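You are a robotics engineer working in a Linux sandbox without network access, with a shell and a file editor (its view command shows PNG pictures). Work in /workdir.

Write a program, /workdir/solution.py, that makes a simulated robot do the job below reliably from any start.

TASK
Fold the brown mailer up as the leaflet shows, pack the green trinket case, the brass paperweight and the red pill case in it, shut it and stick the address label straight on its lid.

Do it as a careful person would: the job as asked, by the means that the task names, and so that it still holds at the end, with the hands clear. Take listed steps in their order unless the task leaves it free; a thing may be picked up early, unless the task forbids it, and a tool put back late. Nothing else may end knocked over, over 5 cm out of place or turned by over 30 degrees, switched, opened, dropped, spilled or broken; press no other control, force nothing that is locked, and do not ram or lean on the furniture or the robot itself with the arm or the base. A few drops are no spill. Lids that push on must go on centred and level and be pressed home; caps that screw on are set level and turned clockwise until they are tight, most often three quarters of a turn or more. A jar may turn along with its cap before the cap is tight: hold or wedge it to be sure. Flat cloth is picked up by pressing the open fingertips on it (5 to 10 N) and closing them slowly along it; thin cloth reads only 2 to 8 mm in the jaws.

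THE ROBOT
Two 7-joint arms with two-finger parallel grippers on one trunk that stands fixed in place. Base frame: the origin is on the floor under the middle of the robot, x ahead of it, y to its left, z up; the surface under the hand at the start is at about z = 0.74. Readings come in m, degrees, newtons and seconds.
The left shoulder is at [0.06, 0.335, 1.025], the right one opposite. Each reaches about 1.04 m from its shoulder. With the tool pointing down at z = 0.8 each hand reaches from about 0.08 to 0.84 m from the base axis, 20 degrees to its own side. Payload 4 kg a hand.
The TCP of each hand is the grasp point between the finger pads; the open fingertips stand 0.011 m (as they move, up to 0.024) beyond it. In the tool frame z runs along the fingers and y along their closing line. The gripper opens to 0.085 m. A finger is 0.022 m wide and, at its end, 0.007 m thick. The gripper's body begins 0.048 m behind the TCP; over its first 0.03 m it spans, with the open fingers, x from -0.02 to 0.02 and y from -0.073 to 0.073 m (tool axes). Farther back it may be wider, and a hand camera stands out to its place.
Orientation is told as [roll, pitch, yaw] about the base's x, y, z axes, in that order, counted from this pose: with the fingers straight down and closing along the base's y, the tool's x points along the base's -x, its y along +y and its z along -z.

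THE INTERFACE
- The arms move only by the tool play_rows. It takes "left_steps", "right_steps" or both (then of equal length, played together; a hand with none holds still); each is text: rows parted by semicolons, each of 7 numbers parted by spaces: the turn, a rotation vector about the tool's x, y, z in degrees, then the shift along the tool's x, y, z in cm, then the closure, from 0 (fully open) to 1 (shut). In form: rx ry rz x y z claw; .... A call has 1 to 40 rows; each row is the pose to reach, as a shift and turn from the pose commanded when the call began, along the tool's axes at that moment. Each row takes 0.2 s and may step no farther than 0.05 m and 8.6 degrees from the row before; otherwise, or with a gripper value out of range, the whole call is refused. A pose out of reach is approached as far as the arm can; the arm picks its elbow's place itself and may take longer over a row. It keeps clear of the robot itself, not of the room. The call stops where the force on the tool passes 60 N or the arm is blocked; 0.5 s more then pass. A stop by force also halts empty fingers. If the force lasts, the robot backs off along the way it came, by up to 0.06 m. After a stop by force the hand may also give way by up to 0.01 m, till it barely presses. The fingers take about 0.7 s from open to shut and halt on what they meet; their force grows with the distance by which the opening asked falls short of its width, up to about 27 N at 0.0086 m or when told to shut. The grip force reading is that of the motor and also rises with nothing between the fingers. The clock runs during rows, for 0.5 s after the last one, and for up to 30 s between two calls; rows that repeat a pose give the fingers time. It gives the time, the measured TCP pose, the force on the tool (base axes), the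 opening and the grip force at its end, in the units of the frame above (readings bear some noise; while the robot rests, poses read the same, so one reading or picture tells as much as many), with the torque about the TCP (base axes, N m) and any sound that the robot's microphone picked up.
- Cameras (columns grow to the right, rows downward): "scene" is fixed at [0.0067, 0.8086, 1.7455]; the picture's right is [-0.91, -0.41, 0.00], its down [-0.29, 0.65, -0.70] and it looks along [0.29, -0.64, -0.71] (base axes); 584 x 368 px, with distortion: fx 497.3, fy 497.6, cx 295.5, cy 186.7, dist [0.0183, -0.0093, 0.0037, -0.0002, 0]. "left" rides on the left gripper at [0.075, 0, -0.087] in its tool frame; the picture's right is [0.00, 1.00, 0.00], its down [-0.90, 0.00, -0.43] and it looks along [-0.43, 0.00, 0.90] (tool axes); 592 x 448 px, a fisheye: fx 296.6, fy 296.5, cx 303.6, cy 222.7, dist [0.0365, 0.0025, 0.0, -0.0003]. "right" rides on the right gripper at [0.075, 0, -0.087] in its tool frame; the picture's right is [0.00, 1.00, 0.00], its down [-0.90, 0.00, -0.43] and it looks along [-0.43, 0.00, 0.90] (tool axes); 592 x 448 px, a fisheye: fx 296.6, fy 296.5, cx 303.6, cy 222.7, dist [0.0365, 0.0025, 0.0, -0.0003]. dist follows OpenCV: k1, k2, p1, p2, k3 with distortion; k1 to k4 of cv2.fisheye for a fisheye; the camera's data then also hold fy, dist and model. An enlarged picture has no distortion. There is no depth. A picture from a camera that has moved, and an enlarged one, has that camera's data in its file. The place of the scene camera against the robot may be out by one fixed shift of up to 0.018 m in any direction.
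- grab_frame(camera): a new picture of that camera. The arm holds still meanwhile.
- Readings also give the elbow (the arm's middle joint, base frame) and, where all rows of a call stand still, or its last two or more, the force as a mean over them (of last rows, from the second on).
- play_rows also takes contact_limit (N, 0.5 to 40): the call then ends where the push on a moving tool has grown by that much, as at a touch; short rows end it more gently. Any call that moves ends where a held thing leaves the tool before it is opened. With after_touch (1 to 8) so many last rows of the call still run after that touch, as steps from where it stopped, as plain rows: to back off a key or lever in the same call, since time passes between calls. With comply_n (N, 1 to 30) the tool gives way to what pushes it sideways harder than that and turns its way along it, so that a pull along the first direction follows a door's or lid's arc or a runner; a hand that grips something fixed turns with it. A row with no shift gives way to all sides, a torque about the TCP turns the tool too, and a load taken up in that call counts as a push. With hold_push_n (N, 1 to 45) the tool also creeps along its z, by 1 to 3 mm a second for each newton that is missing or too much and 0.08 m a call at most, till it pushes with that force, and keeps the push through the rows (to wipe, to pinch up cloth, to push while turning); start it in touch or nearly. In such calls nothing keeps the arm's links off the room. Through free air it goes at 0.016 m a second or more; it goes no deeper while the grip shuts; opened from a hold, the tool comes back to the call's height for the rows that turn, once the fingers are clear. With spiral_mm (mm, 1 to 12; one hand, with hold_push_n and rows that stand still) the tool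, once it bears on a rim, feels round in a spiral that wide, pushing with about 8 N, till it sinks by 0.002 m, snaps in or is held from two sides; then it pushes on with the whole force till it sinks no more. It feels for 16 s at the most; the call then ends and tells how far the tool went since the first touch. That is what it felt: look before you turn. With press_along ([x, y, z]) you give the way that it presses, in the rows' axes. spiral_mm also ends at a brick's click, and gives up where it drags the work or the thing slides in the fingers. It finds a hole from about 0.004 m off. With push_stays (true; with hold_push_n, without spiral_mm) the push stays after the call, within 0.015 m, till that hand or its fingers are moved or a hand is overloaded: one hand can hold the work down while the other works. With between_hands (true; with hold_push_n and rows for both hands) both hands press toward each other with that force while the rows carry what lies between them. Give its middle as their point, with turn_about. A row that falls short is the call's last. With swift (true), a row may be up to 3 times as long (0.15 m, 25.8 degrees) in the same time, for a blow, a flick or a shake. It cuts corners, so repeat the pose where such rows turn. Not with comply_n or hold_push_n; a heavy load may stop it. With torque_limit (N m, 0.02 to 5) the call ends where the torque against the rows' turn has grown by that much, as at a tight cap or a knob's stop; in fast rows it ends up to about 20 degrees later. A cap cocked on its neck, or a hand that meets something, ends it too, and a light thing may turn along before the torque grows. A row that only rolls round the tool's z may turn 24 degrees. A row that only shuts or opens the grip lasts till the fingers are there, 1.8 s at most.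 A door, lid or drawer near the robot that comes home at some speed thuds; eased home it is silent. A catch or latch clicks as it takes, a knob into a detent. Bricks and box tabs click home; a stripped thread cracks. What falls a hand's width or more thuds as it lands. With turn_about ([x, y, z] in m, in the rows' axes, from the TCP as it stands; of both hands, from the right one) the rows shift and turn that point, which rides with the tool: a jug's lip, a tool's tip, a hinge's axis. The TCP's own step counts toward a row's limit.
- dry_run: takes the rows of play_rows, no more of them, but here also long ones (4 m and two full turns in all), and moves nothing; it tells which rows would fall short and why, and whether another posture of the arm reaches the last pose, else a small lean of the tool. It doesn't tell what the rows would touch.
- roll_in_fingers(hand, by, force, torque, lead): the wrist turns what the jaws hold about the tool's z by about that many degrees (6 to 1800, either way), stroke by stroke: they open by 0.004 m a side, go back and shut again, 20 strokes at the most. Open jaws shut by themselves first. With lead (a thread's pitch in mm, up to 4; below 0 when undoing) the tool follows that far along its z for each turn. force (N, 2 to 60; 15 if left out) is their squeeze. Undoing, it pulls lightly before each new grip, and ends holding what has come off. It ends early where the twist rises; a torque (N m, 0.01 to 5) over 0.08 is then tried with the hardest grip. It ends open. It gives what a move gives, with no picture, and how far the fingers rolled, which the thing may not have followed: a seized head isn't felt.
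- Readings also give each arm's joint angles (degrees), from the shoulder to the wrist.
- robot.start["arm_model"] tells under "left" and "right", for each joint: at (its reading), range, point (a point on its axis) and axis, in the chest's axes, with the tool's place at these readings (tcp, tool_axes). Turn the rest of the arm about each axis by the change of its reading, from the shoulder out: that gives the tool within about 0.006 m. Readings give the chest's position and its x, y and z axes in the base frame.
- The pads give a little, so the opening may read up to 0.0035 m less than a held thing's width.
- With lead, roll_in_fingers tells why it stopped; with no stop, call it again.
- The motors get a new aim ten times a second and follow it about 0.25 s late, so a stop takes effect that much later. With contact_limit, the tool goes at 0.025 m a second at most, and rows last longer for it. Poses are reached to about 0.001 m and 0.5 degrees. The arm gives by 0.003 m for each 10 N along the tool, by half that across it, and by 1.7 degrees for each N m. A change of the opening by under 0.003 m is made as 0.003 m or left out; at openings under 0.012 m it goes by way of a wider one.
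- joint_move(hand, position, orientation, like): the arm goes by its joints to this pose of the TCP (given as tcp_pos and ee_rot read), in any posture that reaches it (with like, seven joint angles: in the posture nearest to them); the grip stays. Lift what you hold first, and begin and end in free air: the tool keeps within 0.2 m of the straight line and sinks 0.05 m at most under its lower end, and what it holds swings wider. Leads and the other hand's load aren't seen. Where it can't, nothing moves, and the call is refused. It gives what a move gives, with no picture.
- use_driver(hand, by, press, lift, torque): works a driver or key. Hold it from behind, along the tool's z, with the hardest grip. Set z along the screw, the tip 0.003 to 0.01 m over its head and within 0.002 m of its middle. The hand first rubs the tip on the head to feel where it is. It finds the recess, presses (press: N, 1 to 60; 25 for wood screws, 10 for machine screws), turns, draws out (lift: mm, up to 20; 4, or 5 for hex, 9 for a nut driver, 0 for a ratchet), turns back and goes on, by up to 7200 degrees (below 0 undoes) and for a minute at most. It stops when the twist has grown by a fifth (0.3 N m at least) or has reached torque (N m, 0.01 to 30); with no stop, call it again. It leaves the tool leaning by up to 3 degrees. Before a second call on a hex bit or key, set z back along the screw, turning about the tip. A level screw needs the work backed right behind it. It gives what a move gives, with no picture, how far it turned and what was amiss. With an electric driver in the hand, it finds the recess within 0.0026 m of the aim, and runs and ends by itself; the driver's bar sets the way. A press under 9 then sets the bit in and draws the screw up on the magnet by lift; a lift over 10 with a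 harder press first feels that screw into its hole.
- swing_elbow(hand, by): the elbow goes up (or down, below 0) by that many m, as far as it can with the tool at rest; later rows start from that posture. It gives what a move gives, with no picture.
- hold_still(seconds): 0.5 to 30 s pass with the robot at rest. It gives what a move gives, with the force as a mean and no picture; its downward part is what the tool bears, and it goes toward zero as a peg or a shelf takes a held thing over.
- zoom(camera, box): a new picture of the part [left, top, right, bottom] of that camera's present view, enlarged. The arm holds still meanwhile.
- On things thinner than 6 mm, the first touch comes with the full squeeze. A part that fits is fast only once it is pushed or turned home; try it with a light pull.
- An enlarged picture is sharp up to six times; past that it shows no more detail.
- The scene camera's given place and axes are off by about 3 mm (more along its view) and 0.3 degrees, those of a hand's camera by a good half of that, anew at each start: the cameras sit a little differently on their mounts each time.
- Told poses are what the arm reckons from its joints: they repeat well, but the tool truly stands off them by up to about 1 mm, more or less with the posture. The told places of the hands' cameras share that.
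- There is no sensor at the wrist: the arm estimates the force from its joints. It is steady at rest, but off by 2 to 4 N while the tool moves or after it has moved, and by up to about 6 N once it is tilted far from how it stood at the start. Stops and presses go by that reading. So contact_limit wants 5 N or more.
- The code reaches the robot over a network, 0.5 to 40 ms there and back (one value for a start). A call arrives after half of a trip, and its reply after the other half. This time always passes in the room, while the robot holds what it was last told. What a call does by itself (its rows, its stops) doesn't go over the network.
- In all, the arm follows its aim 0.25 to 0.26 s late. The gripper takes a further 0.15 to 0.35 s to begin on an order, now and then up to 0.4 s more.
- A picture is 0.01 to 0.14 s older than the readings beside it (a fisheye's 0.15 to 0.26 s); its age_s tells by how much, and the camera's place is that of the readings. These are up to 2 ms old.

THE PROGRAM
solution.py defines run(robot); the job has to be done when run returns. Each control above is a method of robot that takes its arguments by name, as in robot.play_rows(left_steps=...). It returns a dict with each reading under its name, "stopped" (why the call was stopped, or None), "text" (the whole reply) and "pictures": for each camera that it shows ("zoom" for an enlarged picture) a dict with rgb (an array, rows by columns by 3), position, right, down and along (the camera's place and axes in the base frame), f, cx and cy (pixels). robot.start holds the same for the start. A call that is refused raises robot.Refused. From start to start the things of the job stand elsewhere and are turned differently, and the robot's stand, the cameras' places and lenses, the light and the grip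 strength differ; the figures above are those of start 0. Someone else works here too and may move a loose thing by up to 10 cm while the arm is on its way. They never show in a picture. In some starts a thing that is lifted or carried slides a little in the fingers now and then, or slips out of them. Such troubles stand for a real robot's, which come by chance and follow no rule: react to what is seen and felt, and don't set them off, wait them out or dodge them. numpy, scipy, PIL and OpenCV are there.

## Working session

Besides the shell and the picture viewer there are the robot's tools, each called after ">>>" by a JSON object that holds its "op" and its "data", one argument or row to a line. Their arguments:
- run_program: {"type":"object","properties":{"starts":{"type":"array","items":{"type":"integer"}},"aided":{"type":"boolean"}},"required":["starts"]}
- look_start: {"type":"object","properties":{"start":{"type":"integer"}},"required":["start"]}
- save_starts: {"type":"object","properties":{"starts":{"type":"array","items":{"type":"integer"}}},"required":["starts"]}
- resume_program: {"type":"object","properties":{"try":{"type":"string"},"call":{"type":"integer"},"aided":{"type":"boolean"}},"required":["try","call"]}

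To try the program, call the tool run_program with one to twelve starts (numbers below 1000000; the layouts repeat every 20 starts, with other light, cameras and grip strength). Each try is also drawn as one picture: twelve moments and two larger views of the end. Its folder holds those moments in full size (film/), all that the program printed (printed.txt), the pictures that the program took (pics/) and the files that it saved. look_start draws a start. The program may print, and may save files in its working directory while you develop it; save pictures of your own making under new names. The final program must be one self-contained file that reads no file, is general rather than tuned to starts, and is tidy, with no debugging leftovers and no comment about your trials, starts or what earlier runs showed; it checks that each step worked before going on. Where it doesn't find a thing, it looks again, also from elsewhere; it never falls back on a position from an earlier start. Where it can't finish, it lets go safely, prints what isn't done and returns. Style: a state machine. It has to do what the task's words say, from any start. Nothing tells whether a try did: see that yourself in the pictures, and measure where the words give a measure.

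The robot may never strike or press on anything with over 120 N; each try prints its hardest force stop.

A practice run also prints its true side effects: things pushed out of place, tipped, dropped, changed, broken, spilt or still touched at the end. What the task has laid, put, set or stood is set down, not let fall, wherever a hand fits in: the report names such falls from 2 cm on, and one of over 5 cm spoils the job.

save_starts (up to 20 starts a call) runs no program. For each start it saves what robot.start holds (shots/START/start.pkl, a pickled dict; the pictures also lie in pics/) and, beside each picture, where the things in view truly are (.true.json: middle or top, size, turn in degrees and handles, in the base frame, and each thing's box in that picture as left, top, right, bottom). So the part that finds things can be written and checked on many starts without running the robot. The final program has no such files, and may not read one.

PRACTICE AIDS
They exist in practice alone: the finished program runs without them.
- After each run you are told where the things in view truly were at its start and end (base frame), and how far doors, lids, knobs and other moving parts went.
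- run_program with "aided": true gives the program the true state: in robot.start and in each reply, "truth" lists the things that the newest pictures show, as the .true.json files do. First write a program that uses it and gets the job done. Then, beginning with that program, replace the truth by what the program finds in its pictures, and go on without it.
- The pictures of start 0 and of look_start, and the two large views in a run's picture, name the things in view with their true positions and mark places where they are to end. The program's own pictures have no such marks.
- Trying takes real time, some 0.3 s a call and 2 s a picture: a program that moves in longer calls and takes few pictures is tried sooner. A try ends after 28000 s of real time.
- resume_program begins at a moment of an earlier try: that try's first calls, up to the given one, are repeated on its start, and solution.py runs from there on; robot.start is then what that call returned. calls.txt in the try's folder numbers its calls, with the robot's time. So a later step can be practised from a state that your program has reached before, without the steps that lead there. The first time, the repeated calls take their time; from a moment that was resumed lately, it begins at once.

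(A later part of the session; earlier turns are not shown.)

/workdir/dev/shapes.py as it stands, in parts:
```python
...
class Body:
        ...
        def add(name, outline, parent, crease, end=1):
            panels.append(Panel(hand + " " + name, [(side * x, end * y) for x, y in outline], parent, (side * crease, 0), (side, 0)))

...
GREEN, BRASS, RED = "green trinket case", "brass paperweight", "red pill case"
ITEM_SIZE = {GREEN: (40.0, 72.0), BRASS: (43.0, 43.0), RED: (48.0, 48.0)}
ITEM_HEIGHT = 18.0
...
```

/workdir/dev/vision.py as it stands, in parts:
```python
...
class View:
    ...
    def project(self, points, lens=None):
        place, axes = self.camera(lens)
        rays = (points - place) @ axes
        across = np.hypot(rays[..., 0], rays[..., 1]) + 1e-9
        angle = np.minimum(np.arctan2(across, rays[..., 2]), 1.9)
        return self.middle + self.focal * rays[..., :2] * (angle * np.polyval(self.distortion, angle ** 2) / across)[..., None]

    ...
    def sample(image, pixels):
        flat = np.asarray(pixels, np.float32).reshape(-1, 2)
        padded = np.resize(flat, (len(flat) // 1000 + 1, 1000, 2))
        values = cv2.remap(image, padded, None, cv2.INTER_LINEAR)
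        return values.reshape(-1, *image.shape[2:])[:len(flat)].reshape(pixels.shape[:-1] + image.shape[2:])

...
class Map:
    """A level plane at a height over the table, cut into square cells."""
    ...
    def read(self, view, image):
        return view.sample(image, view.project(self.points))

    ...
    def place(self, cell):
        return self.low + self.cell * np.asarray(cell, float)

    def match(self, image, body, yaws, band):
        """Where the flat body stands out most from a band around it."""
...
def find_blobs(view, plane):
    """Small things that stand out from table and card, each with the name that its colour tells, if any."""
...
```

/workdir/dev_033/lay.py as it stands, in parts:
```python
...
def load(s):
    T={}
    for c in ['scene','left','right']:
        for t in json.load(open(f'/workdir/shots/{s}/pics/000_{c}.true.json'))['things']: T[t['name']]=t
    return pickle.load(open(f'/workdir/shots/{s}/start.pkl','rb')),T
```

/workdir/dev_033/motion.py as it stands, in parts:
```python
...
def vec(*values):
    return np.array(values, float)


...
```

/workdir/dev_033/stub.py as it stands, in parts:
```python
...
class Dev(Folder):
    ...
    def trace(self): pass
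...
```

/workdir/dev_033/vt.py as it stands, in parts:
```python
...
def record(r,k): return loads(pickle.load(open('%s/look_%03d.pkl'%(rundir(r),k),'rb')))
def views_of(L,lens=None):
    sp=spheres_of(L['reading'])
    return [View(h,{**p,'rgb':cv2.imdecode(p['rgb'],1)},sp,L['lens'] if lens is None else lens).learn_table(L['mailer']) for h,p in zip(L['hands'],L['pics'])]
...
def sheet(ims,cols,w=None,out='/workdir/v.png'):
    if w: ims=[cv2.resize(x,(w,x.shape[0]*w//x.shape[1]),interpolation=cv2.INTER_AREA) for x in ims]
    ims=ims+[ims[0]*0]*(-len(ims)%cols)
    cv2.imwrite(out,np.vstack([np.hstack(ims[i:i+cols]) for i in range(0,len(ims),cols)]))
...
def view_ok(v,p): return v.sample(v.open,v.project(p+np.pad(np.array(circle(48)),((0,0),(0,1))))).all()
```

```bash
cd /workdir; cat dev/vt.py dev/t5.py dev/hooks.py dev/dbg.py; python3 - <<'E'
import json,glob
for n in range(0,20,3):
    f=sorted(glob.glob('shots/%d/pics/*scene.true.json'%n))[0]
    d=json.load(open(f))
    th=d if isinstance(d,list) else d.get('things',d)
    for t in th:
        if isinstance(t,dict) and any(k in str(t.get('name')) for k in ('brass','red','green')):
            print(n,{k:v for k,v in t.items() if k!='box'})
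E
```

```text
"""vision test helpers"""
import sys, time, pickle, glob
sys.path.insert(0,'/workdir/dev')
exec(''.join(open('/workdir/dev/%s.py' % n).read() for n in ('motion','shapes','vision','plan','job','dbg')))
class R: pass
def new_lens(): return {(h,k):0.0 for h in HANDS for k in LENS_ERRORS}
def spheres_of(reading):
    r=R(); r.start=reading; a=Arms(r)
    return [np.concatenate(v) for v in zip(*[hand_spheres(a.measured(h),1000*np.array(reading[h+'_elbow'])) for h in HANDS])]
def rundir(r): return sorted(glob.glob('/workdir/runs/%s*'%r))[0] if '_' not in r else '/workdir/runs/%s_start%s'%tuple(r.split('_'))
def record(r,k): return loads(pickle.load(open('%s/look_%03d.pkl'%(rundir(r),k),'rb')))
def views_of(L,lens=None):
    sp=spheres_of(L['reading'])
    return [View(h,{**p,'rgb':cv2.imdecode(p['rgb'],1)},sp,L['lens'] if lens is None else lens).learn_table(L['mailer']) for h,p in zip(L['hands'],L['pics'])]
def true_state(L,base=None):
    T=L['T']; s=dict(base or L['mailer'] or MAILER.lying(0,0,0)); m=T.get('brown mailer')
    if m: s.update(x=m['centre'][0]*1000,y=m['centre'][1]*1000,yaw=m['yaw'])
    for n in MAILER.creases:
        t=T.get('brown mailer '+TRUE_NAME.get(n,n))
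        if t: s[n]=t['now']
    return s
def draw(view,pairs=(),sign=None,raw=False):
    c=view.colour; g=c[...,2]; im=np.clip(np.exp(np.stack([g-c[...,1],g,g+c[...,0]],-1))-4,0,255)
    if sign: im=np.repeat(np.clip(view.signs[sign]*120+60,0,255)[...,None],3,2)
    im[view.open==0]*=np.array([1,.55,.55]); im=np.ascontiguousarray(im.astype(np.uint8))
    for body,state in pairs:
        if state is None: continue
        if raw:
            for r in body.rings(state): cv2.polylines(im,[np.int32(view.project(r)*16)],True,(255,255,0),1,cv2.LINE_AA,4)
        o,p,e,n=outline_samples(view,body,state)
        if not len(e): continue
        d=edge_offsets(view,body.sign,e,n,4)
        for q,k in zip(e,d): cv2.circle(im,tuple(np.int32(q*16)),22,(0,255,0) if abs(k)<2 else (0,0,255),-1,cv2.LINE_AA,4)
    return im
def sheet(ims,cols,w=None,out='/workdir/v.png'):
    if w: ims=[cv2.resize(x,(w,x.shape[0]*w//x.shape[1]),interpolation=cv2.INTER_AREA) for x in ims]
    ims=ims+[ims[0]*0]*(-len(ims)%cols)
    cv2.imwrite(out,np.vstack([np.hstack(ims[i:i+cols]) for i in range(0,len(ims),cols)]))
def err(s,t,period=360):
    if s is None: return 'None'
    return '%.0f,%.0f'%(s['x']-1000*t['centre'][0],s['y']-1000*t['centre'][1])+(',%.1f'%wrap(s['yaw']-t['yaw'],period) if period else '')
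def view_ok(v,p): return v.sample(v.open,v.project(p+np.pad(np.array(circle(48)),((0,0),(0,1))))).all()
"""item errors over recorded looks"""
exec(open('/workdir/dev/vt.py').read())
import os
res={n:[] for n in ITEM_SIZE}; miss={n:[] for n in ITEM_SIZE}; false=[]
for d in sorted(sum([glob.glob('/workdir/runs/%s*'%a) for a in sys.argv[1:]],[])):
    r=d.split('/')[-1].replace('start','')
    for f in sorted(glob.glob(d+'/look_*.pkl')):
        k=int(f[-7:-4]); L=record(r,k)
        if len(L['hands'])>1 and k>3: continue
        for v in views_of(L):
            known={n:Frame((*vec(*L['T'][n]['centre'][:2])*1000,TABLE),0) for n in ITEM_SIZE if n in L['T']}
            I=find_items([v],known)
            for n in ITEM_SIZE:
                if n in I and n not in known: false.append((r,k,v.hand[0],n[:3],np.int32(I[n].origin[:2])))
                if n not in known: continue
                p=known[n].origin; dist=np.linalg.norm(p-v.told_place); close=len(L['hands'])==1 and dist<240
                if n in I:
                    e=np.linalg.norm(I[n].origin-p); ey=abs(wrap(I[n].yaw-L['T'][n]['yaw'],180)) if n==GREEN else 0
                    if close: res[n].append(e)
                    if e>(3.2 if close else 12) or ey>4: false.append((r,k,v.hand[0],n[:3],'e%.0f y%.0f'%(e,ey),close))
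                elif (close or dist<450) and view_ok(v,p): miss[n].append((r,k,v.hand[0],int(dist)))
for n in ITEM_SIZE: print(n,len(res[n]),'mean %.1f max %.1f'%(np.mean(res[n]),np.max(res[n])),'missed',miss[n])
print(false)


class Dev(Job):
    """records every look, logs vision against truth, falls back on truth when GUIDE is set"""
    def __init__(self, robot):
        Job.__init__(self, robot); self.k = 0; self.T = {}; self.step = 0; self.tag = ''
        if RESUME:
            self.__dict__.update(loads(RESUME['self'])); robot.n = RESUME['n']; self.arms.command = self.__dict__.pop('cmd')
    def save(self):
        keep = {k: v for k, v in self.__dict__.items() if k not in ('robot', 'arms', 'seen')}; keep['cmd'] = self.arms.command
        pickle.dump(dict(n=self.robot.n, self=dumps(keep)), open('state_%d.pkl' % self.step, 'wb'))
    def views(self, hands=HANDS):
        self.robot.shots = []
        V = Job.views(self, hands); self.k += 1; self.T = {}
        for r in self.robot.shots: self.T.update({t['name']: t for t in r.get('truth') or []})
        pickle.dump(dumps(dict(tag=self.tag, hands=list(hands), reading={k: v for k, v in self.arms.reading.items() if k not in ('pictures', 'truth')}, T=self.T, lens=self.lens,
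            pics=[{**r['pictures'][h], 'rgb': cv2.imencode('.png', r['pictures'][h]['rgb'])[1]} for h, r in zip(hands, self.robot.shots)],
            mailer=self.mailer, unsure=self.unsure, items=self.items, table=self.table)), open('look_%03d.pkl' % self.k, 'wb'))
        return V
    def look(self):
        t = time.process_time(); unsure = [c[0] for c in self.unsure]; moved = 0; note = ''
        try: moved = Job.look(self)
        except Trouble:
            note = 'LOST'
            if not GUIDE: log(' %d LOST' % self.k); raise
            self.unsure = []
        m = self.T.get('brown mailer'); s = self.mailer
        if m:
            e = self.box.local(vec(*m['centre'])*1000)[:2]; ey = wrap(m['yaw']-s['yaw']); note += ' e%.0f,%.0f,%.0f' % (*e, ey) if np.abs(e).max() > 2.5 or abs(ey) > 1.3 else ''
            if m['tilt']: note += ' tilt%d' % m['tilt']
            if GUIDE and (np.abs(e).max() > 3.5 or abs(ey) > 2):
                s.update(x=m['centre'][0]*1000, y=m['centre'][1]*1000, yaw=m['yaw']); self.box = frame_of(s); note += ' GUIDED'; moved = 0
        for n in MAILER.creases:
            t = self.T.get('brown mailer ' + TRUE_NAME.get(n, n))
            if t and (n in unsure or abs(t['now']-s[n]) > 13):
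                note += ' %s=%.0f/%.0f' % (short(n), t['now'], s[n])
                if GUIDE and abs(t['now']-s[n]) > 13: s[n] = t['now']
            elif n in unsure and 'ear' not in n: note += ' %s=?/%.0f' % (short(n), s[n])
        if note or moved > 6: log(' %d%s%s' % (self.k, note.replace('-0,', '0,'), ' mv%.0f' % moved if moved > 6 else ''))
        return moved
    def check_grip(self, name):
        if not self.holds(name): log(' w%.1f' % self.arms.width('right'))
        Job.check_grip(self, name)
    def pick(self, name, tilts):
        f, tilt = Job.pick(self, name, tilts); t = self.T.get(name)
        log(' ' + name[0] + ('(%.0f,%.0f)' % tuple(f.local(vec(*t['centre'])*1000)[:2]) if t and np.abs(f.local(vec(*t['centre'])*1000)[:2]).max() > 3 else ''))
        return f, tilt
    def look_inside(self, name):
        Job.look_inside(self, name); p = self.packed.get(name); t = self.T.get(name)
        log(' in%.2f' % find_inside.score, p and '(%.0f,%.0f)' % tuple(p.origin[:2]), t and '/(%.0f,%.0f,%.0f)' % tuple(self.box.local(vec(*t['centre'])*1000)))
    def held_label(self, views):
        p = Job.held_label(self, views); g = label_grip(*self.label_hold)
        log(' held', p and '%.0f,%.0f,%.1f' % (*(p.tip-g.tip)[:2], rotvec(p.axes @ g.axes.T)[2])); return p
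    def lift_edge(self, hand, hinge, outward, *a):
        lag = self.arms.lag
        def spy(h): log(' lag%.0f' % (lag(h) @ self.box.axes @ outward)); return lag(h)
        self.arms.lag = spy
        try: Job.lift_edge(self, hand, hinge, outward, *a)
        finally: del self.arms.lag
    def check_closing(self):
        log(' c%.0f/%.0f' % (self.arms.lag('right')[2], np.linalg.norm(self.arms.force('left')))); Job.check_closing(self)
    def carry_along(self, goal, *a):
        log(' goal(%.0f,%.0f,%.0f)' % (*goal.origin[:2], goal.yaw)); Job.carry_along(self, goal, *a)
    def survey(self):
        Job.survey(self)
        log(' edge', self.table.edge, 'leaf', self.table.leaflet[:, 0].min(initial=9999), 'items', len(self.items))


class Sim(Job):
    """kinematics only: no pictures"""
    tag = ''
    def save(self): pass
    def views(self, hands=HANDS): return []
    def look(self): self.seen = []; self.unsure = []; return 0
    def survey(self):
        T = FAKE.T; F = lambda n: Frame((*vec(*T[n]['centre'][:2])*1000, TABLE), T[n]['yaw'])
        for side, hand in HAND_OF.items(): self.arms.jump(hand, Pose(vec(480, -side * 250, TABLE + 300), TOOL_DOWN), POSTURE)
        self.box = F('brown mailer'); self.mailer = blank = MAILER.lying(*self.box.origin[:2], self.box.yaw)
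        self.look_from_above(430, 220, 340, 10)
        for inward in (10, 95): self.look_from_above(min(max(blank["x"] + 90, 470), 610), 185, 200, inward, blank["y"])
        self.table = Table(FAKE.edge, F('address label'), FAKE.leaflet); self.items = {n: F(n) for n in ITEM_SIZE}
        g = globals(); g['find_items'] = lambda v, k: dict(k); g['fit'] = lambda v, b, s, *a: (s, 1, {}); g['print'] = lambda *a: None
        self.arms.width = lambda h: self.arms.command[h].opening + 10 if self.arms.command[h].opening else 3
    def watch_label(self, views): return 0
    def held_label(self, views): return label_grip(*self.label_hold)
    def check_closing(self): pass
    def sight_items(self): return dict(self.items)
    def look_inside(self, name):
        self.travel({"right": Pose(vec(20, -20, 135), leaning(1, 8), 60)}); self.travel({"right": self.ready(1).opened(60)})
        self.packed[name] = Frame((*(PACKING[name][0] + vec(PACKING[name][2], 0)), 0), 0)
    def side_wall(self, side):
        self.clicks[side] = 2; Job.side_wall(self, side); self.mailer.update({n: 90.0 for n in MAILER.creases if n.startswith(HAND_OF[side]) and 'ear' in n})
    def press_lid(self):
        try: Job.press_lid(self)
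        except Trouble: pass
    def carry_along(self, goal, *a):
        FAKE.notes.append('(%.0f,%.0f,%.0f)' % (*goal.origin[:2], goal.yaw)); Job.carry_along(self, goal, *a)


def run(robot):
    if not FAKE: robot = Spy(robot)
    J = (Sim if FAKE else Dev)(robot); names = list(STATES)
    i = 0 if FAKE else J.step; fails = {}; upset = False
    while i < min(len(names), LAST_STEP + 1):
        action, args, stage, nxt = STATES[names[i]]; J.tag = '%d%s' % (i, action.__name__[:6]); action = getattr(J, action.__name__)
        if FAKE: FAKE.tag = J.tag; FAKE.job = J; action(*args); i += 1; continue
        log('\n%s #%d t%.0f:' % (J.tag, robot.n, J.arms.reading['clock']))
        try:
            if upset: J.recover(stage); log(' RECOVERED')
            upset = False; action(*args); i = J.step = i + 1; J.save()
        except (Trouble, robot.Refused) as e:
            fails[i] = fails.get(i, 0) + 1; upset = True
            log(' TROUBLE', str(e)[:70]); snap(robot, 'trouble_%d_%d' % (i, fails[i]), ('scene', 'left', 'right'))
            if fails[i] >= 3: J.give_up(); return
            if getattr(e, 'back_to', None): i = J.step = names.index(e.back_to)


import pickle, time, io
np.set_printoptions(precision=1, suppress=True, linewidth=200)
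FAKE = None
TRUE_NAME = {'flap': 'tuck flap', 'left wing': 'left lid wing', 'right wing': 'right lid wing'}
def short(n): return {'lid': 'LID', 'flap': 'TF'}.get(n) or ''.join(w[0] for w in n.split())
class _P(pickle.Pickler):
    def persistent_id(s, o):
        if type(o).__name__ in ('Pose', 'Frame', 'Table'): return (type(o).__name__, dumps(o.__dict__))
class _U(pickle.Unpickler):
    def persistent_load(s, p):
        o = object.__new__(globals()[p[0]]); o.__dict__.update(loads(p[1])); return o
def dumps(o): f = io.BytesIO(); _P(f).dump(o); return f.getvalue()
def loads(b): return _U(io.BytesIO(b)).load()
def snap(robot, name, cams=('scene',)):
    for c in cams: cv2.imwrite('%s_%s.png' % (name, c[0]), robot.grab_frame(camera=c)['pictures'][c]['rgb'][:, :, ::-1])
def log(*a):
    with open('log.txt', 'a') as f: print(*a, file=f, end='')
class Spy:
    def __init__(self, robot):
        self._r = robot; self.start = robot.start; self.Refused = robot.Refused; self.n = 0; self.shots = []
    def __getattr__(self, name):
        f = getattr(self._r, name)
        def call(**k):
            self.n += 1
            r = f(**k)
            if name == 'grab_frame': self.shots.append(r)
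            else:
                with open('trace.txt', 'a') as t:
                    print(self.n, name[:4], 't%.0f' % r['clock'], *['%s%s F%s w%.1f q%s' % (h[0], np.int32(np.round(np.array(r[h+'_tcp_pos'])*1000)), np.int32(r[h+'_force']), r[h+'_gripper_width']*1000, ','.join('%.0f' % a for a in r[h+'_joint angles'])) for h in HANDS], file=t)
            known = ('clock', 'left_', 'right_', 'chest', 'left joints', 'right joints', 'stops so far', 'taken')
            extra = [re.sub(r'stopped in row (\d+) \((.).*held thing.*', r'lost\2\1', l).replace('out of reach, approached as far as the arm can', 'OOR').replace(' (1 is at the shoulder)', '')[:130] for l in r['text'].split('\n') if not l.startswith(known)]
            extra = [l.replace('heard: ', '').replace('click, click', 'cc') for l in extra if not l.startswith('lost')]
            if extra and name not in ('zoom', 'dry_run'): log(' {#%d %s}' % (self.n, '|'.join(extra)))
            return r
        return call
0 {'name': 'green trinket case', 'centre': [0.625, -0.235, 0.748], 'size': [0.04, 0.072, 0.017], 'yaw': 74.0, 'tilt': 0, 'foot_top_z': [0.74, 0.757]}
0 {'name': 'brass paperweight', 'centre': [0.458, -0.35, 0.748], 'size': [0.044, 0.044, 0.017], 'yaw': -109.0, 'tilt': 0, 'foot_top_z': [0.74, 0.757]}
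0 {'name': 'red pill case', 'centre': [0.338, -0.247, 0.749], 'size': [0.048, 0.048, 0.018], 'yaw': 55.0, 'tilt': 0, 'foot_top_z': [0.74, 0.758]}
3 {'name': 'green trinket case', 'centre': [0.315, -0.329, 0.748], 'size': [0.04, 0.072, 0.017], 'yaw': -136.0, 'tilt': 0, 'foot_top_z': [0.74, 0.757]}
3 {'name': 'brass paperweight', 'centre': [0.491, -0.197, 0.748], 'size': [0.044, 0.044, 0.017], 'yaw': -27.0, 'tilt': 0, 'foot_top_z': [0.74, 0.757]}
3 {'name': 'red pill case', 'centre': [0.426, -0.308, 0.749], 'size': [0.048, 0.048, 0.018], 'yaw': 145.0, 'tilt': 0, 'foot_top_z': [0.74, 0.758]}
6 {'name': 'green trinket case', 'centre': [0.677, -0.188, 0.748], 'size': [0.04, 0.072, 0.017], 'yaw': -4.0, 'tilt': 0, 'foot_top_z': [0.74, 0.757]}
6 {'name': 'brass paperweight', 'centre': [0.372, -0.3, 0.748], 'size': [0.044, 0.044, 0.017], 'yaw': 105.0, 'tilt': 0, 'foot_top_z': [0.74, 0.757]}
6 {'name': 'red pill case', 'centre': [0.564, -0.233, 0.749], 'size': [0.048, 0.048, 0.018], 'yaw': -105.0, 'tilt': 0, 'foot_top_z': [0.74, 0.758]}
9 {'name': 'green trinket case', 'centre': [0.613, -0.249, 0.748], 'size': [0.04, 0.072, 0.017], 'yaw': 177.0, 'tilt': 0, 'foot_top_z': [0.74, 0.757]}
9 {'name': 'brass paperweight', 'centre': [0.493, -0.382, 0.748], 'size': [0.044, 0.044, 0.017], 'yaw': 173.0, 'tilt': 0, 'foot_top_z': [0.74, 0.757]}
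9 {'name': 'red pill case', 'centre': [0.401, -0.332, 0.749], 'size': [0.048, 0.048, 0.018], 'yaw': -101.0, 'tilt': 0, 'foot_top_z': [0.74, 0.758]}
12 {'name': 'green trinket case', 'centre': [0.748, -0.225, 0.748], 'size': [0.04, 0.072, 0.017], 'yaw': 125.0, 'tilt': 0, 'foot_top_z': [0.74, 0.757]}
12 {'name': 'brass paperweight', 'centre': [0.552, -0.42, 0.748], 'size': [0.044, 0.044, 0.017], 'yaw': 144.0, 'tilt': 0, 'foot_top_z': [0.74, 0.757]}
12 {'name': 'red pill case', 'centre': [0.379, -0.263, 0.749], 'size': [0.048, 0.048, 0.018], 'yaw': 3.0, 'tilt': 0, 'foot_top_z': [0.74, 0.758]}
15 {'name': 'green trinket case', 'centre': [0.529, -0.37, 0.748], 'size': [0.04, 0.072, 0.017], 'yaw': -72.0, 'tilt': 0, 'foot_top_z': [0.74, 0.757]}
15 {'name': 'brass paperweight', 'centre': [0.67, -0.165, 0.748], 'size': [0.044, 0.044, 0.017], 'yaw': -21.0, 'tilt': 0, 'foot_top_z': [0.74, 0.757]}
15 {'name': 'red pill case', 'centre': [0.392, -0.294, 0.749], 'size': [0.048, 0.048, 0.018], 'yaw': -93.0, 'tilt': 0, 'foot_top_z': [0.74, 0.758]}
18 {'name': 'green trinket case', 'centre': [0.379, -0.287, 0.748], 'size': [0.04, 0.072, 0.017], 'yaw': -149.0, 'tilt': 0, 'foot_top_z': [0.74, 0.757]}
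18 {'name': 'brass paperweight', 'centre': [0.534, -0.294, 0.748], 'size': [0.044, 0.044, 0.017], 'yaw': -129.0, 'tilt': 0, 'foot_top_z': [0.74, 0.757]}
18 {'name': 'red pill case', 'centre': [0.712, -0.218, 0.749], 'size': [0.048, 0.048, 0.018], 'yaw': 133.0, 'tilt': 0, 'foot_top_z': [0.74, 0.758]}
```

```bash
cd /workdir; for d in runs/033* runs/034*; do python3 - $d <<'E'
import sys,re
d=sys.argv[1]
log=open(d+'/log.txt').read()
marks=[(int(m.group(2)),m.group(1)) for m in re.finditer(r'\n(\d+\w+) #(\d+)',log)]
rows=[]
for l in open(d+'/trace.txt'):
    m=re.match(r'(\d+) (\w+) t(\d+) .*?r\[(.*?)\] F\[(.*?)\] w([-\d.]+)',l)
    if m: rows.append((int(m.group(1)),[int(v) for v in m.group(4).split()],[int(v) for v in m.group(5).split()],float(m.group(6))))
out=[]
for (a,t),(b,_) in zip(marks,marks[1:]):
    if t.startswith('12'):
        out.append(' '.join('%.1f@%d'%(r[3],r[1][2]-740) for r in rows if a<r[0]<=b and r[3]<47 and r[3]>5))
print(d[5:],' || '.join(out))
E
done
```

```text
033_start0 42.8@29 42.8@57 42.8@57 42.8@57 42.8@39 42.8@31
033_start11 42.2@29 42.2@58 42.2@57 42.2@57 42.2@39 42.2@32
033_start14 43.5@29 43.5@57 40.0@57 40.0@58 40.0@40 40.0@37
033_start3 41.0@29 41.0@58 41.0@57 41.0@57 41.0@40 41.0@32
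033_start6 42.0@29 42.0@57 42.0@57 42.0@57 42.0@39 42.0@31
033_start8 42.2@31 25.8@58 || 38.1@127 38.1@127 38.1@291 38.1@291 41.1@28 41.1@57 41.1@58 41.1@58 41.1@39 41.1@32
034_start1 43.1@29 43.1@58 43.1@58 43.1@58 43.1@42 43.1@32
034_start11 30.7@28 || 42.9@97 42.9@96 42.9@290 42.9@289 43.2@28 43.2@56 43.2@56 43.2@56 43.2@42 43.2@31
034_start16 43.9@28 43.9@56 43.9@57 43.9@57 43.9@42 43.9@31
034_start19 44.1@29 44.1@58 44.1@58 44.1@58 44.1@43 44.1@33
034_start5 
034_start6 41.2@32 31.2@58 || 43.3@127 43.3@127 43.3@290 43.3@290 43.3@349 43.3@352 41.6@31 38.4@57 38.4@58 38.4@57 38.4@42 38.4@42
```

```bash
cd /workdir; for d in runs/033_start8 runs/034_start6 runs/034_start1 runs/033_start14; do python3 - $d <<'E'
import sys,re
d=sys.argv[1]
log=open(d+'/log.txt').read()
marks=[(int(m.group(2)),m.group(1)) for m in re.finditer(r'\n(\d+\w+) #(\d+)',log)]
rows=[]
for l in open(d+'/trace.txt'):
    m=re.match(r'(\d+) (\w+) t(\d+) .*?r\[(.*?)\] F\[(.*?)\] w([-\d.]+)',l)
    if m: rows.append((int(m.group(1)),[int(v) for v in m.group(4).split()],[int(v) for v in m.group(5).split()],float(m.group(6))))
print(d)
for (a,t),(b,_) in zip(marks,marks[1:]):
    if t.startswith('12'):
        R=[r for r in rows if a<r[0]<=b]
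        k=[i for i,r in enumerate(R) if r[1][2]<775][0]
        for r in R[k:k+4]: print('  ',r)
E
done; grep -h '^12' runs/034_start6/log.txt runs/033_start8/log.txt runs/033_start14/log.txt
```

```text
runs/033_start8
   (300, [645, -388, 765], [-1, -1, 0], 62.9)
   (301, [643, -386, 771], [-2, 0, 1], 42.2)
   (302, [643, -387, 798], [-1, -3, -1], 25.8)
   (319, [645, -394, 764], [-1, -3, 1], 63.6)
   (320, [643, -393, 768], [0, -2, 0], 41.1)
   (321, [644, -393, 797], [-1, -1, -3], 41.1)
   (322, [496, -357, 798], [-1, -3, 0], 41.1)
runs/034_start6
   (303, [436, -486, 765], [0, 0, -1], 63.1)
   (304, [434, -484, 772], [0, 0, 4], 41.2)
   (305, [434, -485, 798], [0, 1, 0], 31.2)
   (327, [442, -484, 764], [1, 0, -1], 63.1)
   (328, [441, -483, 771], [0, 1, 3], 41.6)
   (329, [442, -484, 797], [1, 1, -2], 38.4)
   (330, [508, -340, 798], [1, 1, -1], 38.4)
runs/034_start1
   (283, [646, -408, 766], [0, 0, 3], 63.3)
   (284, [644, -407, 769], [0, 0, 1], 43.1)
   (285, [644, -407, 798], [-2, 0, -1], 43.1)
   (286, [506, -337, 798], [0, 0, 0], 43.1)
runs/033_start14
   (360, [533, -448, 764], [1, 0, 1], 63.7)
   (361, [532, -446, 769], [0, 0, 0], 43.5)
   (362, [532, -446, 797], [0, 0, -2], 43.5)
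   (363, [498, -357, 797], [0, -1, -2], 40.0)
12pack #297 t463: b TROUBLE a move ended early (stopped in row 2 (right hand): the held thing left
12pack #308 t474: RECOVERED b {#335 stopped in row 2 (right hand): the force on the tool changed by as much as was asked; the commanded pose now lies on the row's lin} in0.98 (52,26) /(52,31,11)
12pack #294 t483: w42.2 pick bra e-0,2 {#302 lostr2} TROUBLE a move ended early (stopped in row 2 (right hand): the held thing left
12pack #305 t495: 44 e-1,-1,-0 RECOVERED w41.1 pick bra e-0,2 46 e-1,0,0 rbe=90/80 w41.1 w41.1 47 e-1,0,-0 in:g(-55,9,11) b(53,31,11)
12pack #354 t541: w43.5 pick bra e-0,2 52 e-2,0,-0 w40.0 w40.0 53 e-1,0,-0 in:g(-55,11,11) b(53,32,11)
```

```bash
cd /workdir; for d in runs/032* runs/033* runs/034*; do python3 - $d <<'E'
import sys,re
d=sys.argv[1]
rows=[]
for l in open(d+'/trace.txt'):
    m=re.match(r'(\d+) (\w+) t(\d+) .*?r\[(.*?)\] F\[(.*?)\] w([-\d.]+)',l)
    if m: rows.append((int(m.group(1)),[int(v) for v in m.group(4).split()],[int(v) for v in m.group(5).split()],float(m.group(6))))
out=[]
for i in range(1,len(rows)-3):
    a,b,c,e=rows[i-1:i+3]
    if a[1][2]<772 and b[1][2]<776 and 56<a[3]<72 and b[3]<52:
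        out.append('%s:%.1f@%d>%.1f>%.1f'%({60:'g',63:'B',68:'r'}[min((60,63,68),key=lambda k:abs(k-a[3]))],b[3],b[1][2]-740,c[3],e[3]))
print(d[5:],' '.join(out))
E
done
```

```text
032_start0 B:43.5@28>43.5>43.5 r:47.6@28>47.6>47.6 g:27.6@29>39.6>39.6 g:40.0@28>40.0>40.0
032_start11 g:40.0@28>40.0>40.0 B:42.2@29>42.2>42.2 r:48.0@27>48.0>48.0 g:40.0@29>40.0>40.0 B:41.6@31>40.6>40.6 r:48.0@29>48.0>48.0
032_start3 g:40.2@29>40.2>40.2 r:48.0@28>48.0>48.0 B:40.6@28>40.6>40.6 g:48.0@24>56.2>57.3 g:40.2@27>40.2>40.2 B:41.0@29>41.0>41.0 r:48.0@27>48.0>48.0
032_start8 r:47.6@28>47.6>47.6 B:43.5@28>43.5>43.5 g:40.1@28>40.1>40.1
033_start0 B:43.3@28>43.3>43.3 r:47.2@28>47.2>47.2 g:40.0@29>40.0>40.0 g:40.0@28>40.0>40.0 B:42.8@29>42.8>42.8 r:48.0@27>48.0>48.0
033_start11 g:40.0@28>40.0>40.0 B:41.9@28>41.9>41.9 r:47.7@28>47.7>47.7 g:40.0@30>40.0>40.0 B:42.2@29>42.2>42.2 r:47.7@28>47.7>47.7
033_start14 B:43.2@28>43.2>43.2 g:40.0@28>40.0>40.0 r:47.5@27>47.5>47.5 g:40.0@29>40.0>40.0 B:43.5@29>43.5>40.0 r:47.5@28>47.5>47.5
033_start3 g:40.2@30>40.2>40.2 r:48.0@28>48.0>48.0 B:30.8@28>42.9>42.9 B:41.0@28>41.0>41.0 r:48.0@28>48.0>48.0 r:48.0@28>48.0>48.0 g:40.2@28>40.2>40.2 B:41.0@29>41.0>41.0 r:48.0@28>48.0>48.0
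033_start6 B:42.0@28>42.0>42.0 r:48.0@28>48.0>48.0 g:40.0@29>40.0>40.0 g:40.0@29>40.0>40.0 B:42.0@29>42.0>42.0 r:48.0@29>48.0>48.0
033_start8 r:47.6@28>47.6>47.6 B:43.5@28>43.5>43.5 g:40.1@28>40.1>40.1 g:40.1@30>40.1>40.1 B:42.2@31>25.8>38.1 B:41.1@28>41.1>41.1 r:47.3@28>47.3>47.3
034_start1 r:47.6@28>47.6>47.6 B:43.1@28>43.1>43.1 g:40.0@29>40.0>40.0 g:40.0@30>40.0>40.0 B:43.1@29>43.1>43.1 r:47.6@28>47.6>47.6
034_start11 g:40.0@29>40.0>40.0 B:42.2@28>42.2>42.2 r:47.7@27>47.7>47.7 g:40.0@28>40.0>40.0 B:30.7@28>42.9>42.9 B:43.2@28>43.2>43.2 r:47.7@27>47.7>47.7
034_start16 r:47.5@28>47.5>47.5 g:40.1@29>40.1>40.1 B:43.7@28>43.7>43.7 g:40.1@29>40.1>40.1 B:43.9@28>43.9>43.9 r:36.0@28>48.0>48.0 r:48.0@28>48.0>48.0
034_start19 r:35.9@28>48.5>48.5 r:47.7@27>47.7>47.7 B:44.1@27>44.1>44.1 g:40.1@28>40.1>40.1 g:40.1@31>40.1>40.1 B:44.1@29>44.1>44.1 r:47.7@28>47.7>47.7
034_start5 
034_start6 B:43.3@28>43.3>43.3 r:48.0@28>48.0>48.0 g:40.0@28>40.0>40.0 g:40.0@30>40.0>40.0 B:41.2@32>31.2>43.3 B:41.6@31>38.4>38.4 r:48.0@29>48.0>48.0
```

```bash
cd /workdir; cat runs/034_start5/log.txt; echo; python3 - <<'E'
exec(open('/workdir/dev/vt.py').read())
import os
ims=[]
plane = Map((220, -760), (860, 330), 1.5, ITEM_HEIGHT / 2)
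for k in range(1,14):
    if not os.path.exists('runs/034_start5/look_%03d.pkl'%k): break
    L=record('034_5',k)
    t=L['T'].get(BRASS)
    for v in views_of(L):
        if not t: continue
        p=vec(*t['centre'])*1000
        if not v.sample(v.open,v.project(p[None]))[0]: continue
        pl=Map(p[:2]-60,p[:2]+60,0.75,9)
        c=pl.read(v,v.colour); g=c[...,2]; im=np.clip(np.exp(np.stack([g-c[...,1],g,g+c[...,0]],-1))-4,0,255).astype(np.uint8)
        s=np.repeat(np.clip(pl.read(v,v.signs['item'])*200,0,255)[...,None],3,2).astype(np.uint8)
        im=np.ascontiguousarray(np.vstack([im,s]))
        b=[n for n,f in find_blobs(v,plane) if np.linalg.norm(f.origin[:2]-p[:2])<20]
        cv2.putText(im,'%d%s %s'%(k,v.hand[0],[str(x)[:4] for x in b]),(2,14),0,0.45,(0,0,255),1)
        ims.append(im)
sheet(ims,7)
E
```

```text
0survey #0 t0: edge 328.5 leaf 824.0 items 2
1make_r #12 t13: TROUBLE the brass paperweight is not in sight
1make_r #30 t37: RECOVERED TROUBLE the brass paperweight is not in sight
1make_r #57 t74: RECOVERED TROUBLE the brass paperweight is not in sight
```

View /workdir/v.png

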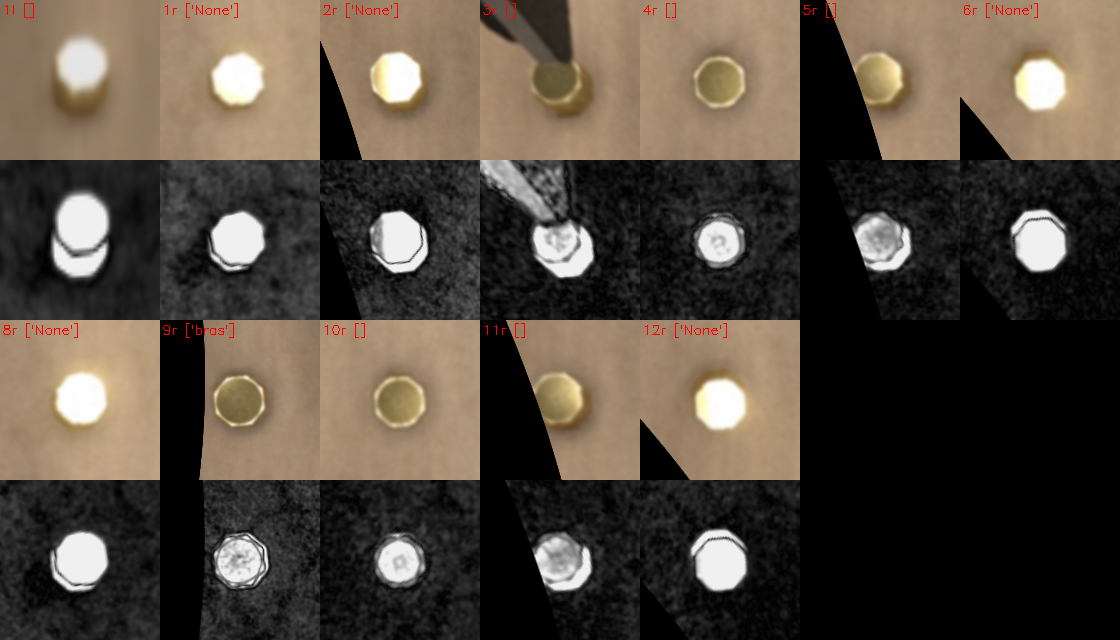

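```bash
cd /workdir; nproc; cat > dev/t6.py <<'E'
"""raw blob statistics"""
exec(open('/workdir/dev/vt.py').read())
from multiprocessing import Pool
cv2.setNumThreads(1)
def raw(view,plane,th):
    mask = cv2.morphologyEx(np.uint8(plane.read(view, view.signs["item"]) > th), cv2.MORPH_CLOSE, np.ones((3, 3)))
    colour, seen = plane.read(view, view.relative), plane.read(view, view.open) > 0
    paper = plane.read(view, view.signs["paper"]); out=[]
    for contour in cv2.findContours(mask, cv2.RETR_EXTERNAL, cv2.CHAIN_APPROX_NONE)[0]:
        hull = cv2.convexHull(contour)
        centre, sides, angle = cv2.minAreaRect(hull)
        width, length = sorted((np.array(sides) + 0.8) * plane.cell)
        if not (28 < width < 68 and length < 100 and cv2.contourArea(contour) > 0.6 * cv2.contourArea(hull)): continue
        inside = cv2.fillConvexPoly(np.zeros_like(mask), hull, 1)
        rim, around = (cv2.dilate(inside, np.ones((size, size))) > inside for size in (3, 13))
        if not seen[rim].all() or np.mean(paper[around] > 0.7) > 0.25: continue
        px=colour[(inside & mask) > 0]
        out.append(dict(p=plane.place(centre),w=width,l=length,c=np.median(px,0),hi=np.percentile(px,90,axis=0),lo=np.percentile(px,10,axis=0),fill=cv2.contourArea(contour)/cv2.contourArea(hull),rnd=cv2.contourArea(hull)*plane.cell**2/width/length,around=np.median(plane.read(view,view.signs['item'])[around]),yaw=angle + 90 * (sides[0] > sides[1])))
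    return out
def work(f):
    r=f.split('/')[-2].replace('start',''); k=int(f[-7:-4]); L=record(r,k)
    if len(L['hands'])>1 and k>3: return []
    plane = Map((220, -760), (860, 330), 1.5, ITEM_HEIGHT / 2); res=[]
    for v in views_of(L):
        T={n:vec(*L['T'][n]['centre'])*1000 for n in ITEM_SIZE if n in L['T']}
        vis={n:(p,L['T'][n]['yaw']) for n,p in T.items() if view_ok(v,p)}
        res.append(dict(r=r,k=k,hand=v.hand,cam=v.told_place,T=T,vis=vis,one=len(L['hands'])==1,B={th:raw(v,plane,th) for th in (0.8,0.6,0.45)}))
    return res
F=sorted(sum([glob.glob('/workdir/runs/%s*/look_*.pkl'%a) for a in sys.argv[1:]],[]))
with Pool(4) as P: R_=sum(P.map(work,F,4),[])
pickle.dump(R_,open('/tmp/blobs.pkl','wb')); print(len(R_))
E
time python3 dev/t6.py 031 032 033 034
```

```text
2
311
real	2m52.163s
user	4m29.155s
sys	1m6.719s
```

```bash
cd /workdir; python3 - <<'E'
import pickle,numpy as np
np.set_printoptions(precision=2,suppress=True,linewidth=200)
R=pickle.load(open('/tmp/blobs.pkl','rb'))
for th in (0.8,0.6,0.45):
    print('TH',th)
    G={}
    miss={}
    for r in R:
        got=set()
        for b in r['B'][th]:
            n=[n for n,p in r['T'].items() if np.linalg.norm(p[:2]-b['p'])<18]
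            n=n[0][:3] if n else 'none'
            got.add(n)
            d=np.linalg.norm(np.append(b['p'],749)-r['cam'])
            e=min([np.linalg.norm(p[:2]-b['p']) for p in r['T'].values()],default=99)
            G.setdefault((n,bool(b['c'][2]>0.1) if n in('bra','red') else 0),[]).append([b['w'],b['l'],*b['c'],b['fill'],b['rnd'],b['around'],e if d<240 else 0])
        for n,(p,y) in r['vis'].items():
            d=np.linalg.norm(p-r['cam'])
            if d<450: miss.setdefault(n[:3],[]).append(n[:3] not in got)
    print({k:(sum(v),len(v)) for k,v in miss.items()})
    for k,v in sorted(G.items()):
        v=np.array(v); print(k,len(v),'\n  min',v.min(0),'\n  max',v.max(0))
E
```

```text
TH 0.8
{'red': (0, 91), 'gre': (0, 94), 'bra': (0, 96)}
('bra', False) 127 
  min [29.7  31.19 -0.07  0.16 -0.84  0.7   0.67  0.07  0.  ] 
  max [44.7  64.2   0.06  0.32  0.09  0.99  0.82  0.37  3.29]
('bra', True) 27 
  min [37.2  41.7  -0.21 -0.28  0.18  0.9   0.73  0.06  0.  ] 
  max [45.75 49.2  -0.06  0.15  0.64  0.98  0.82  0.42  1.46]
('gre', 0) 151 
  min [38.7  71.39 -0.38 -0.17 -0.08  0.87  0.86  0.06  0.  ] 
  max [63.59 96.41 -0.16  0.16  0.59  0.98  0.94  0.41  3.25]
('none', 0) 22 
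  min [28.2  31.2  -0.13 -0.16 -0.12  0.82  0.7   0.2   0.  ] 
  max [53.7  99.97  0.18  0.18  0.4   0.97  0.89  0.63  0.  ]
('red', False) 119 
  min [41.51 42.12  0.09 -0.07 -0.37  0.8   0.74  0.07  0.  ] 
  max [49.2  88.66  0.29  0.05  0.09  0.98  0.84  0.35  2.61]
('red', True) 20 
  min [42.43 44.7  -0.17 -0.22  0.11  0.92  0.75  0.21  0.  ] 
  max [47.93 58.16  0.16 -0.04  0.63  0.98  0.79  0.37  0.  ]
TH 0.6
{'red': (2, 91), 'gre': (0, 94), 'bra': (0, 96)}
('bra', False) 122 
  min [34.07 36.33 -0.07  0.17 -0.84  0.8   0.66  0.07  0.  ] 
  max [46.2  70.87  0.06  0.31  0.1   0.99  0.84  0.37  2.79]
('bra', True) 32 
  min [39.34 43.2  -0.21 -0.27  0.11  0.89  0.75  0.06  0.  ] 
  max [52.2  53.7  -0.05  0.16  0.64  0.98  0.8   0.36  0.9 ]
('gre', 0) 150 
  min [39.71 73.1  -0.36 -0.17 -0.09  0.88  0.82  0.06  0.  ] 
  max [65.43 98.84 -0.15  0.15  0.59  0.99  0.95  0.38  8.29]
('none', 0) 14 
  min [28.37 32.7  -0.12 -0.13 -0.35  0.63  0.63  0.3   0.  ] 
  max [37.78 69.6   0.08  0.14  0.4   0.98  0.89  0.55  0.  ]
('red', False) 117 
  min [42.79 43.46  0.09 -0.05 -0.37  0.82  0.75  0.06  0.  ] 
  max [50.7  90.47  0.28  0.05  0.09  0.98  0.84  0.35  2.59]
('red', True) 21 
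  min [43.63 45.75 -0.17 -0.22  0.11  0.93  0.74  0.19  0.  ] 
  max [50.7  57.56  0.15 -0.05  0.63  0.98  0.79  0.36  0.  ]
TH 0.45
{'red': (3, 91), 'gre': (2, 94), 'bra': (4, 96)}
('bra', False) 117 
  min [36.98 39.38 -0.07  0.16 -0.82  0.79  0.71  0.07  0.  ] 
  max [46.2  68.7  -0.    0.26  0.04  0.99  0.82  0.28  8.13]
('bra', True) 32 
  min [38.7  40.2  -0.2  -0.27  0.1   0.92  0.75  0.06  0.  ] 
  max [43.46 50.77 -0.04  0.19  0.64  0.98  0.8   0.29  0.89]
('gre', 0) 143 
  min [41.16 73.83 -0.35 -0.16 -0.1   0.82  0.78  0.06  0.  ] 
  max [67.35 97.69 -0.14  0.15  0.58  0.99  0.94  0.33  5.25]
('none', 0) 15 
  min [28.5  31.56 -0.11 -0.12 -0.36  0.63  0.49  0.06  0.  ] 
  max [56.19 96.9   0.14  0.08  0.39  0.96  0.85  0.38 84.31]
('red', False) 116 
  min [43.46 44.8   0.08 -0.09 -0.38  0.77  0.74  0.06  0.  ] 
  max [55.41 92.2   0.28  0.05  0.09  0.98  0.84  0.35  6.76]
('red', True) 20 
  min [46.2  48.33 -0.17 -0.22  0.1   0.74  0.73  0.18  0.  ] 
  max [59.1  74.59  0.14 -0.05  0.63  0.97  0.79  0.36  0.  ]
```

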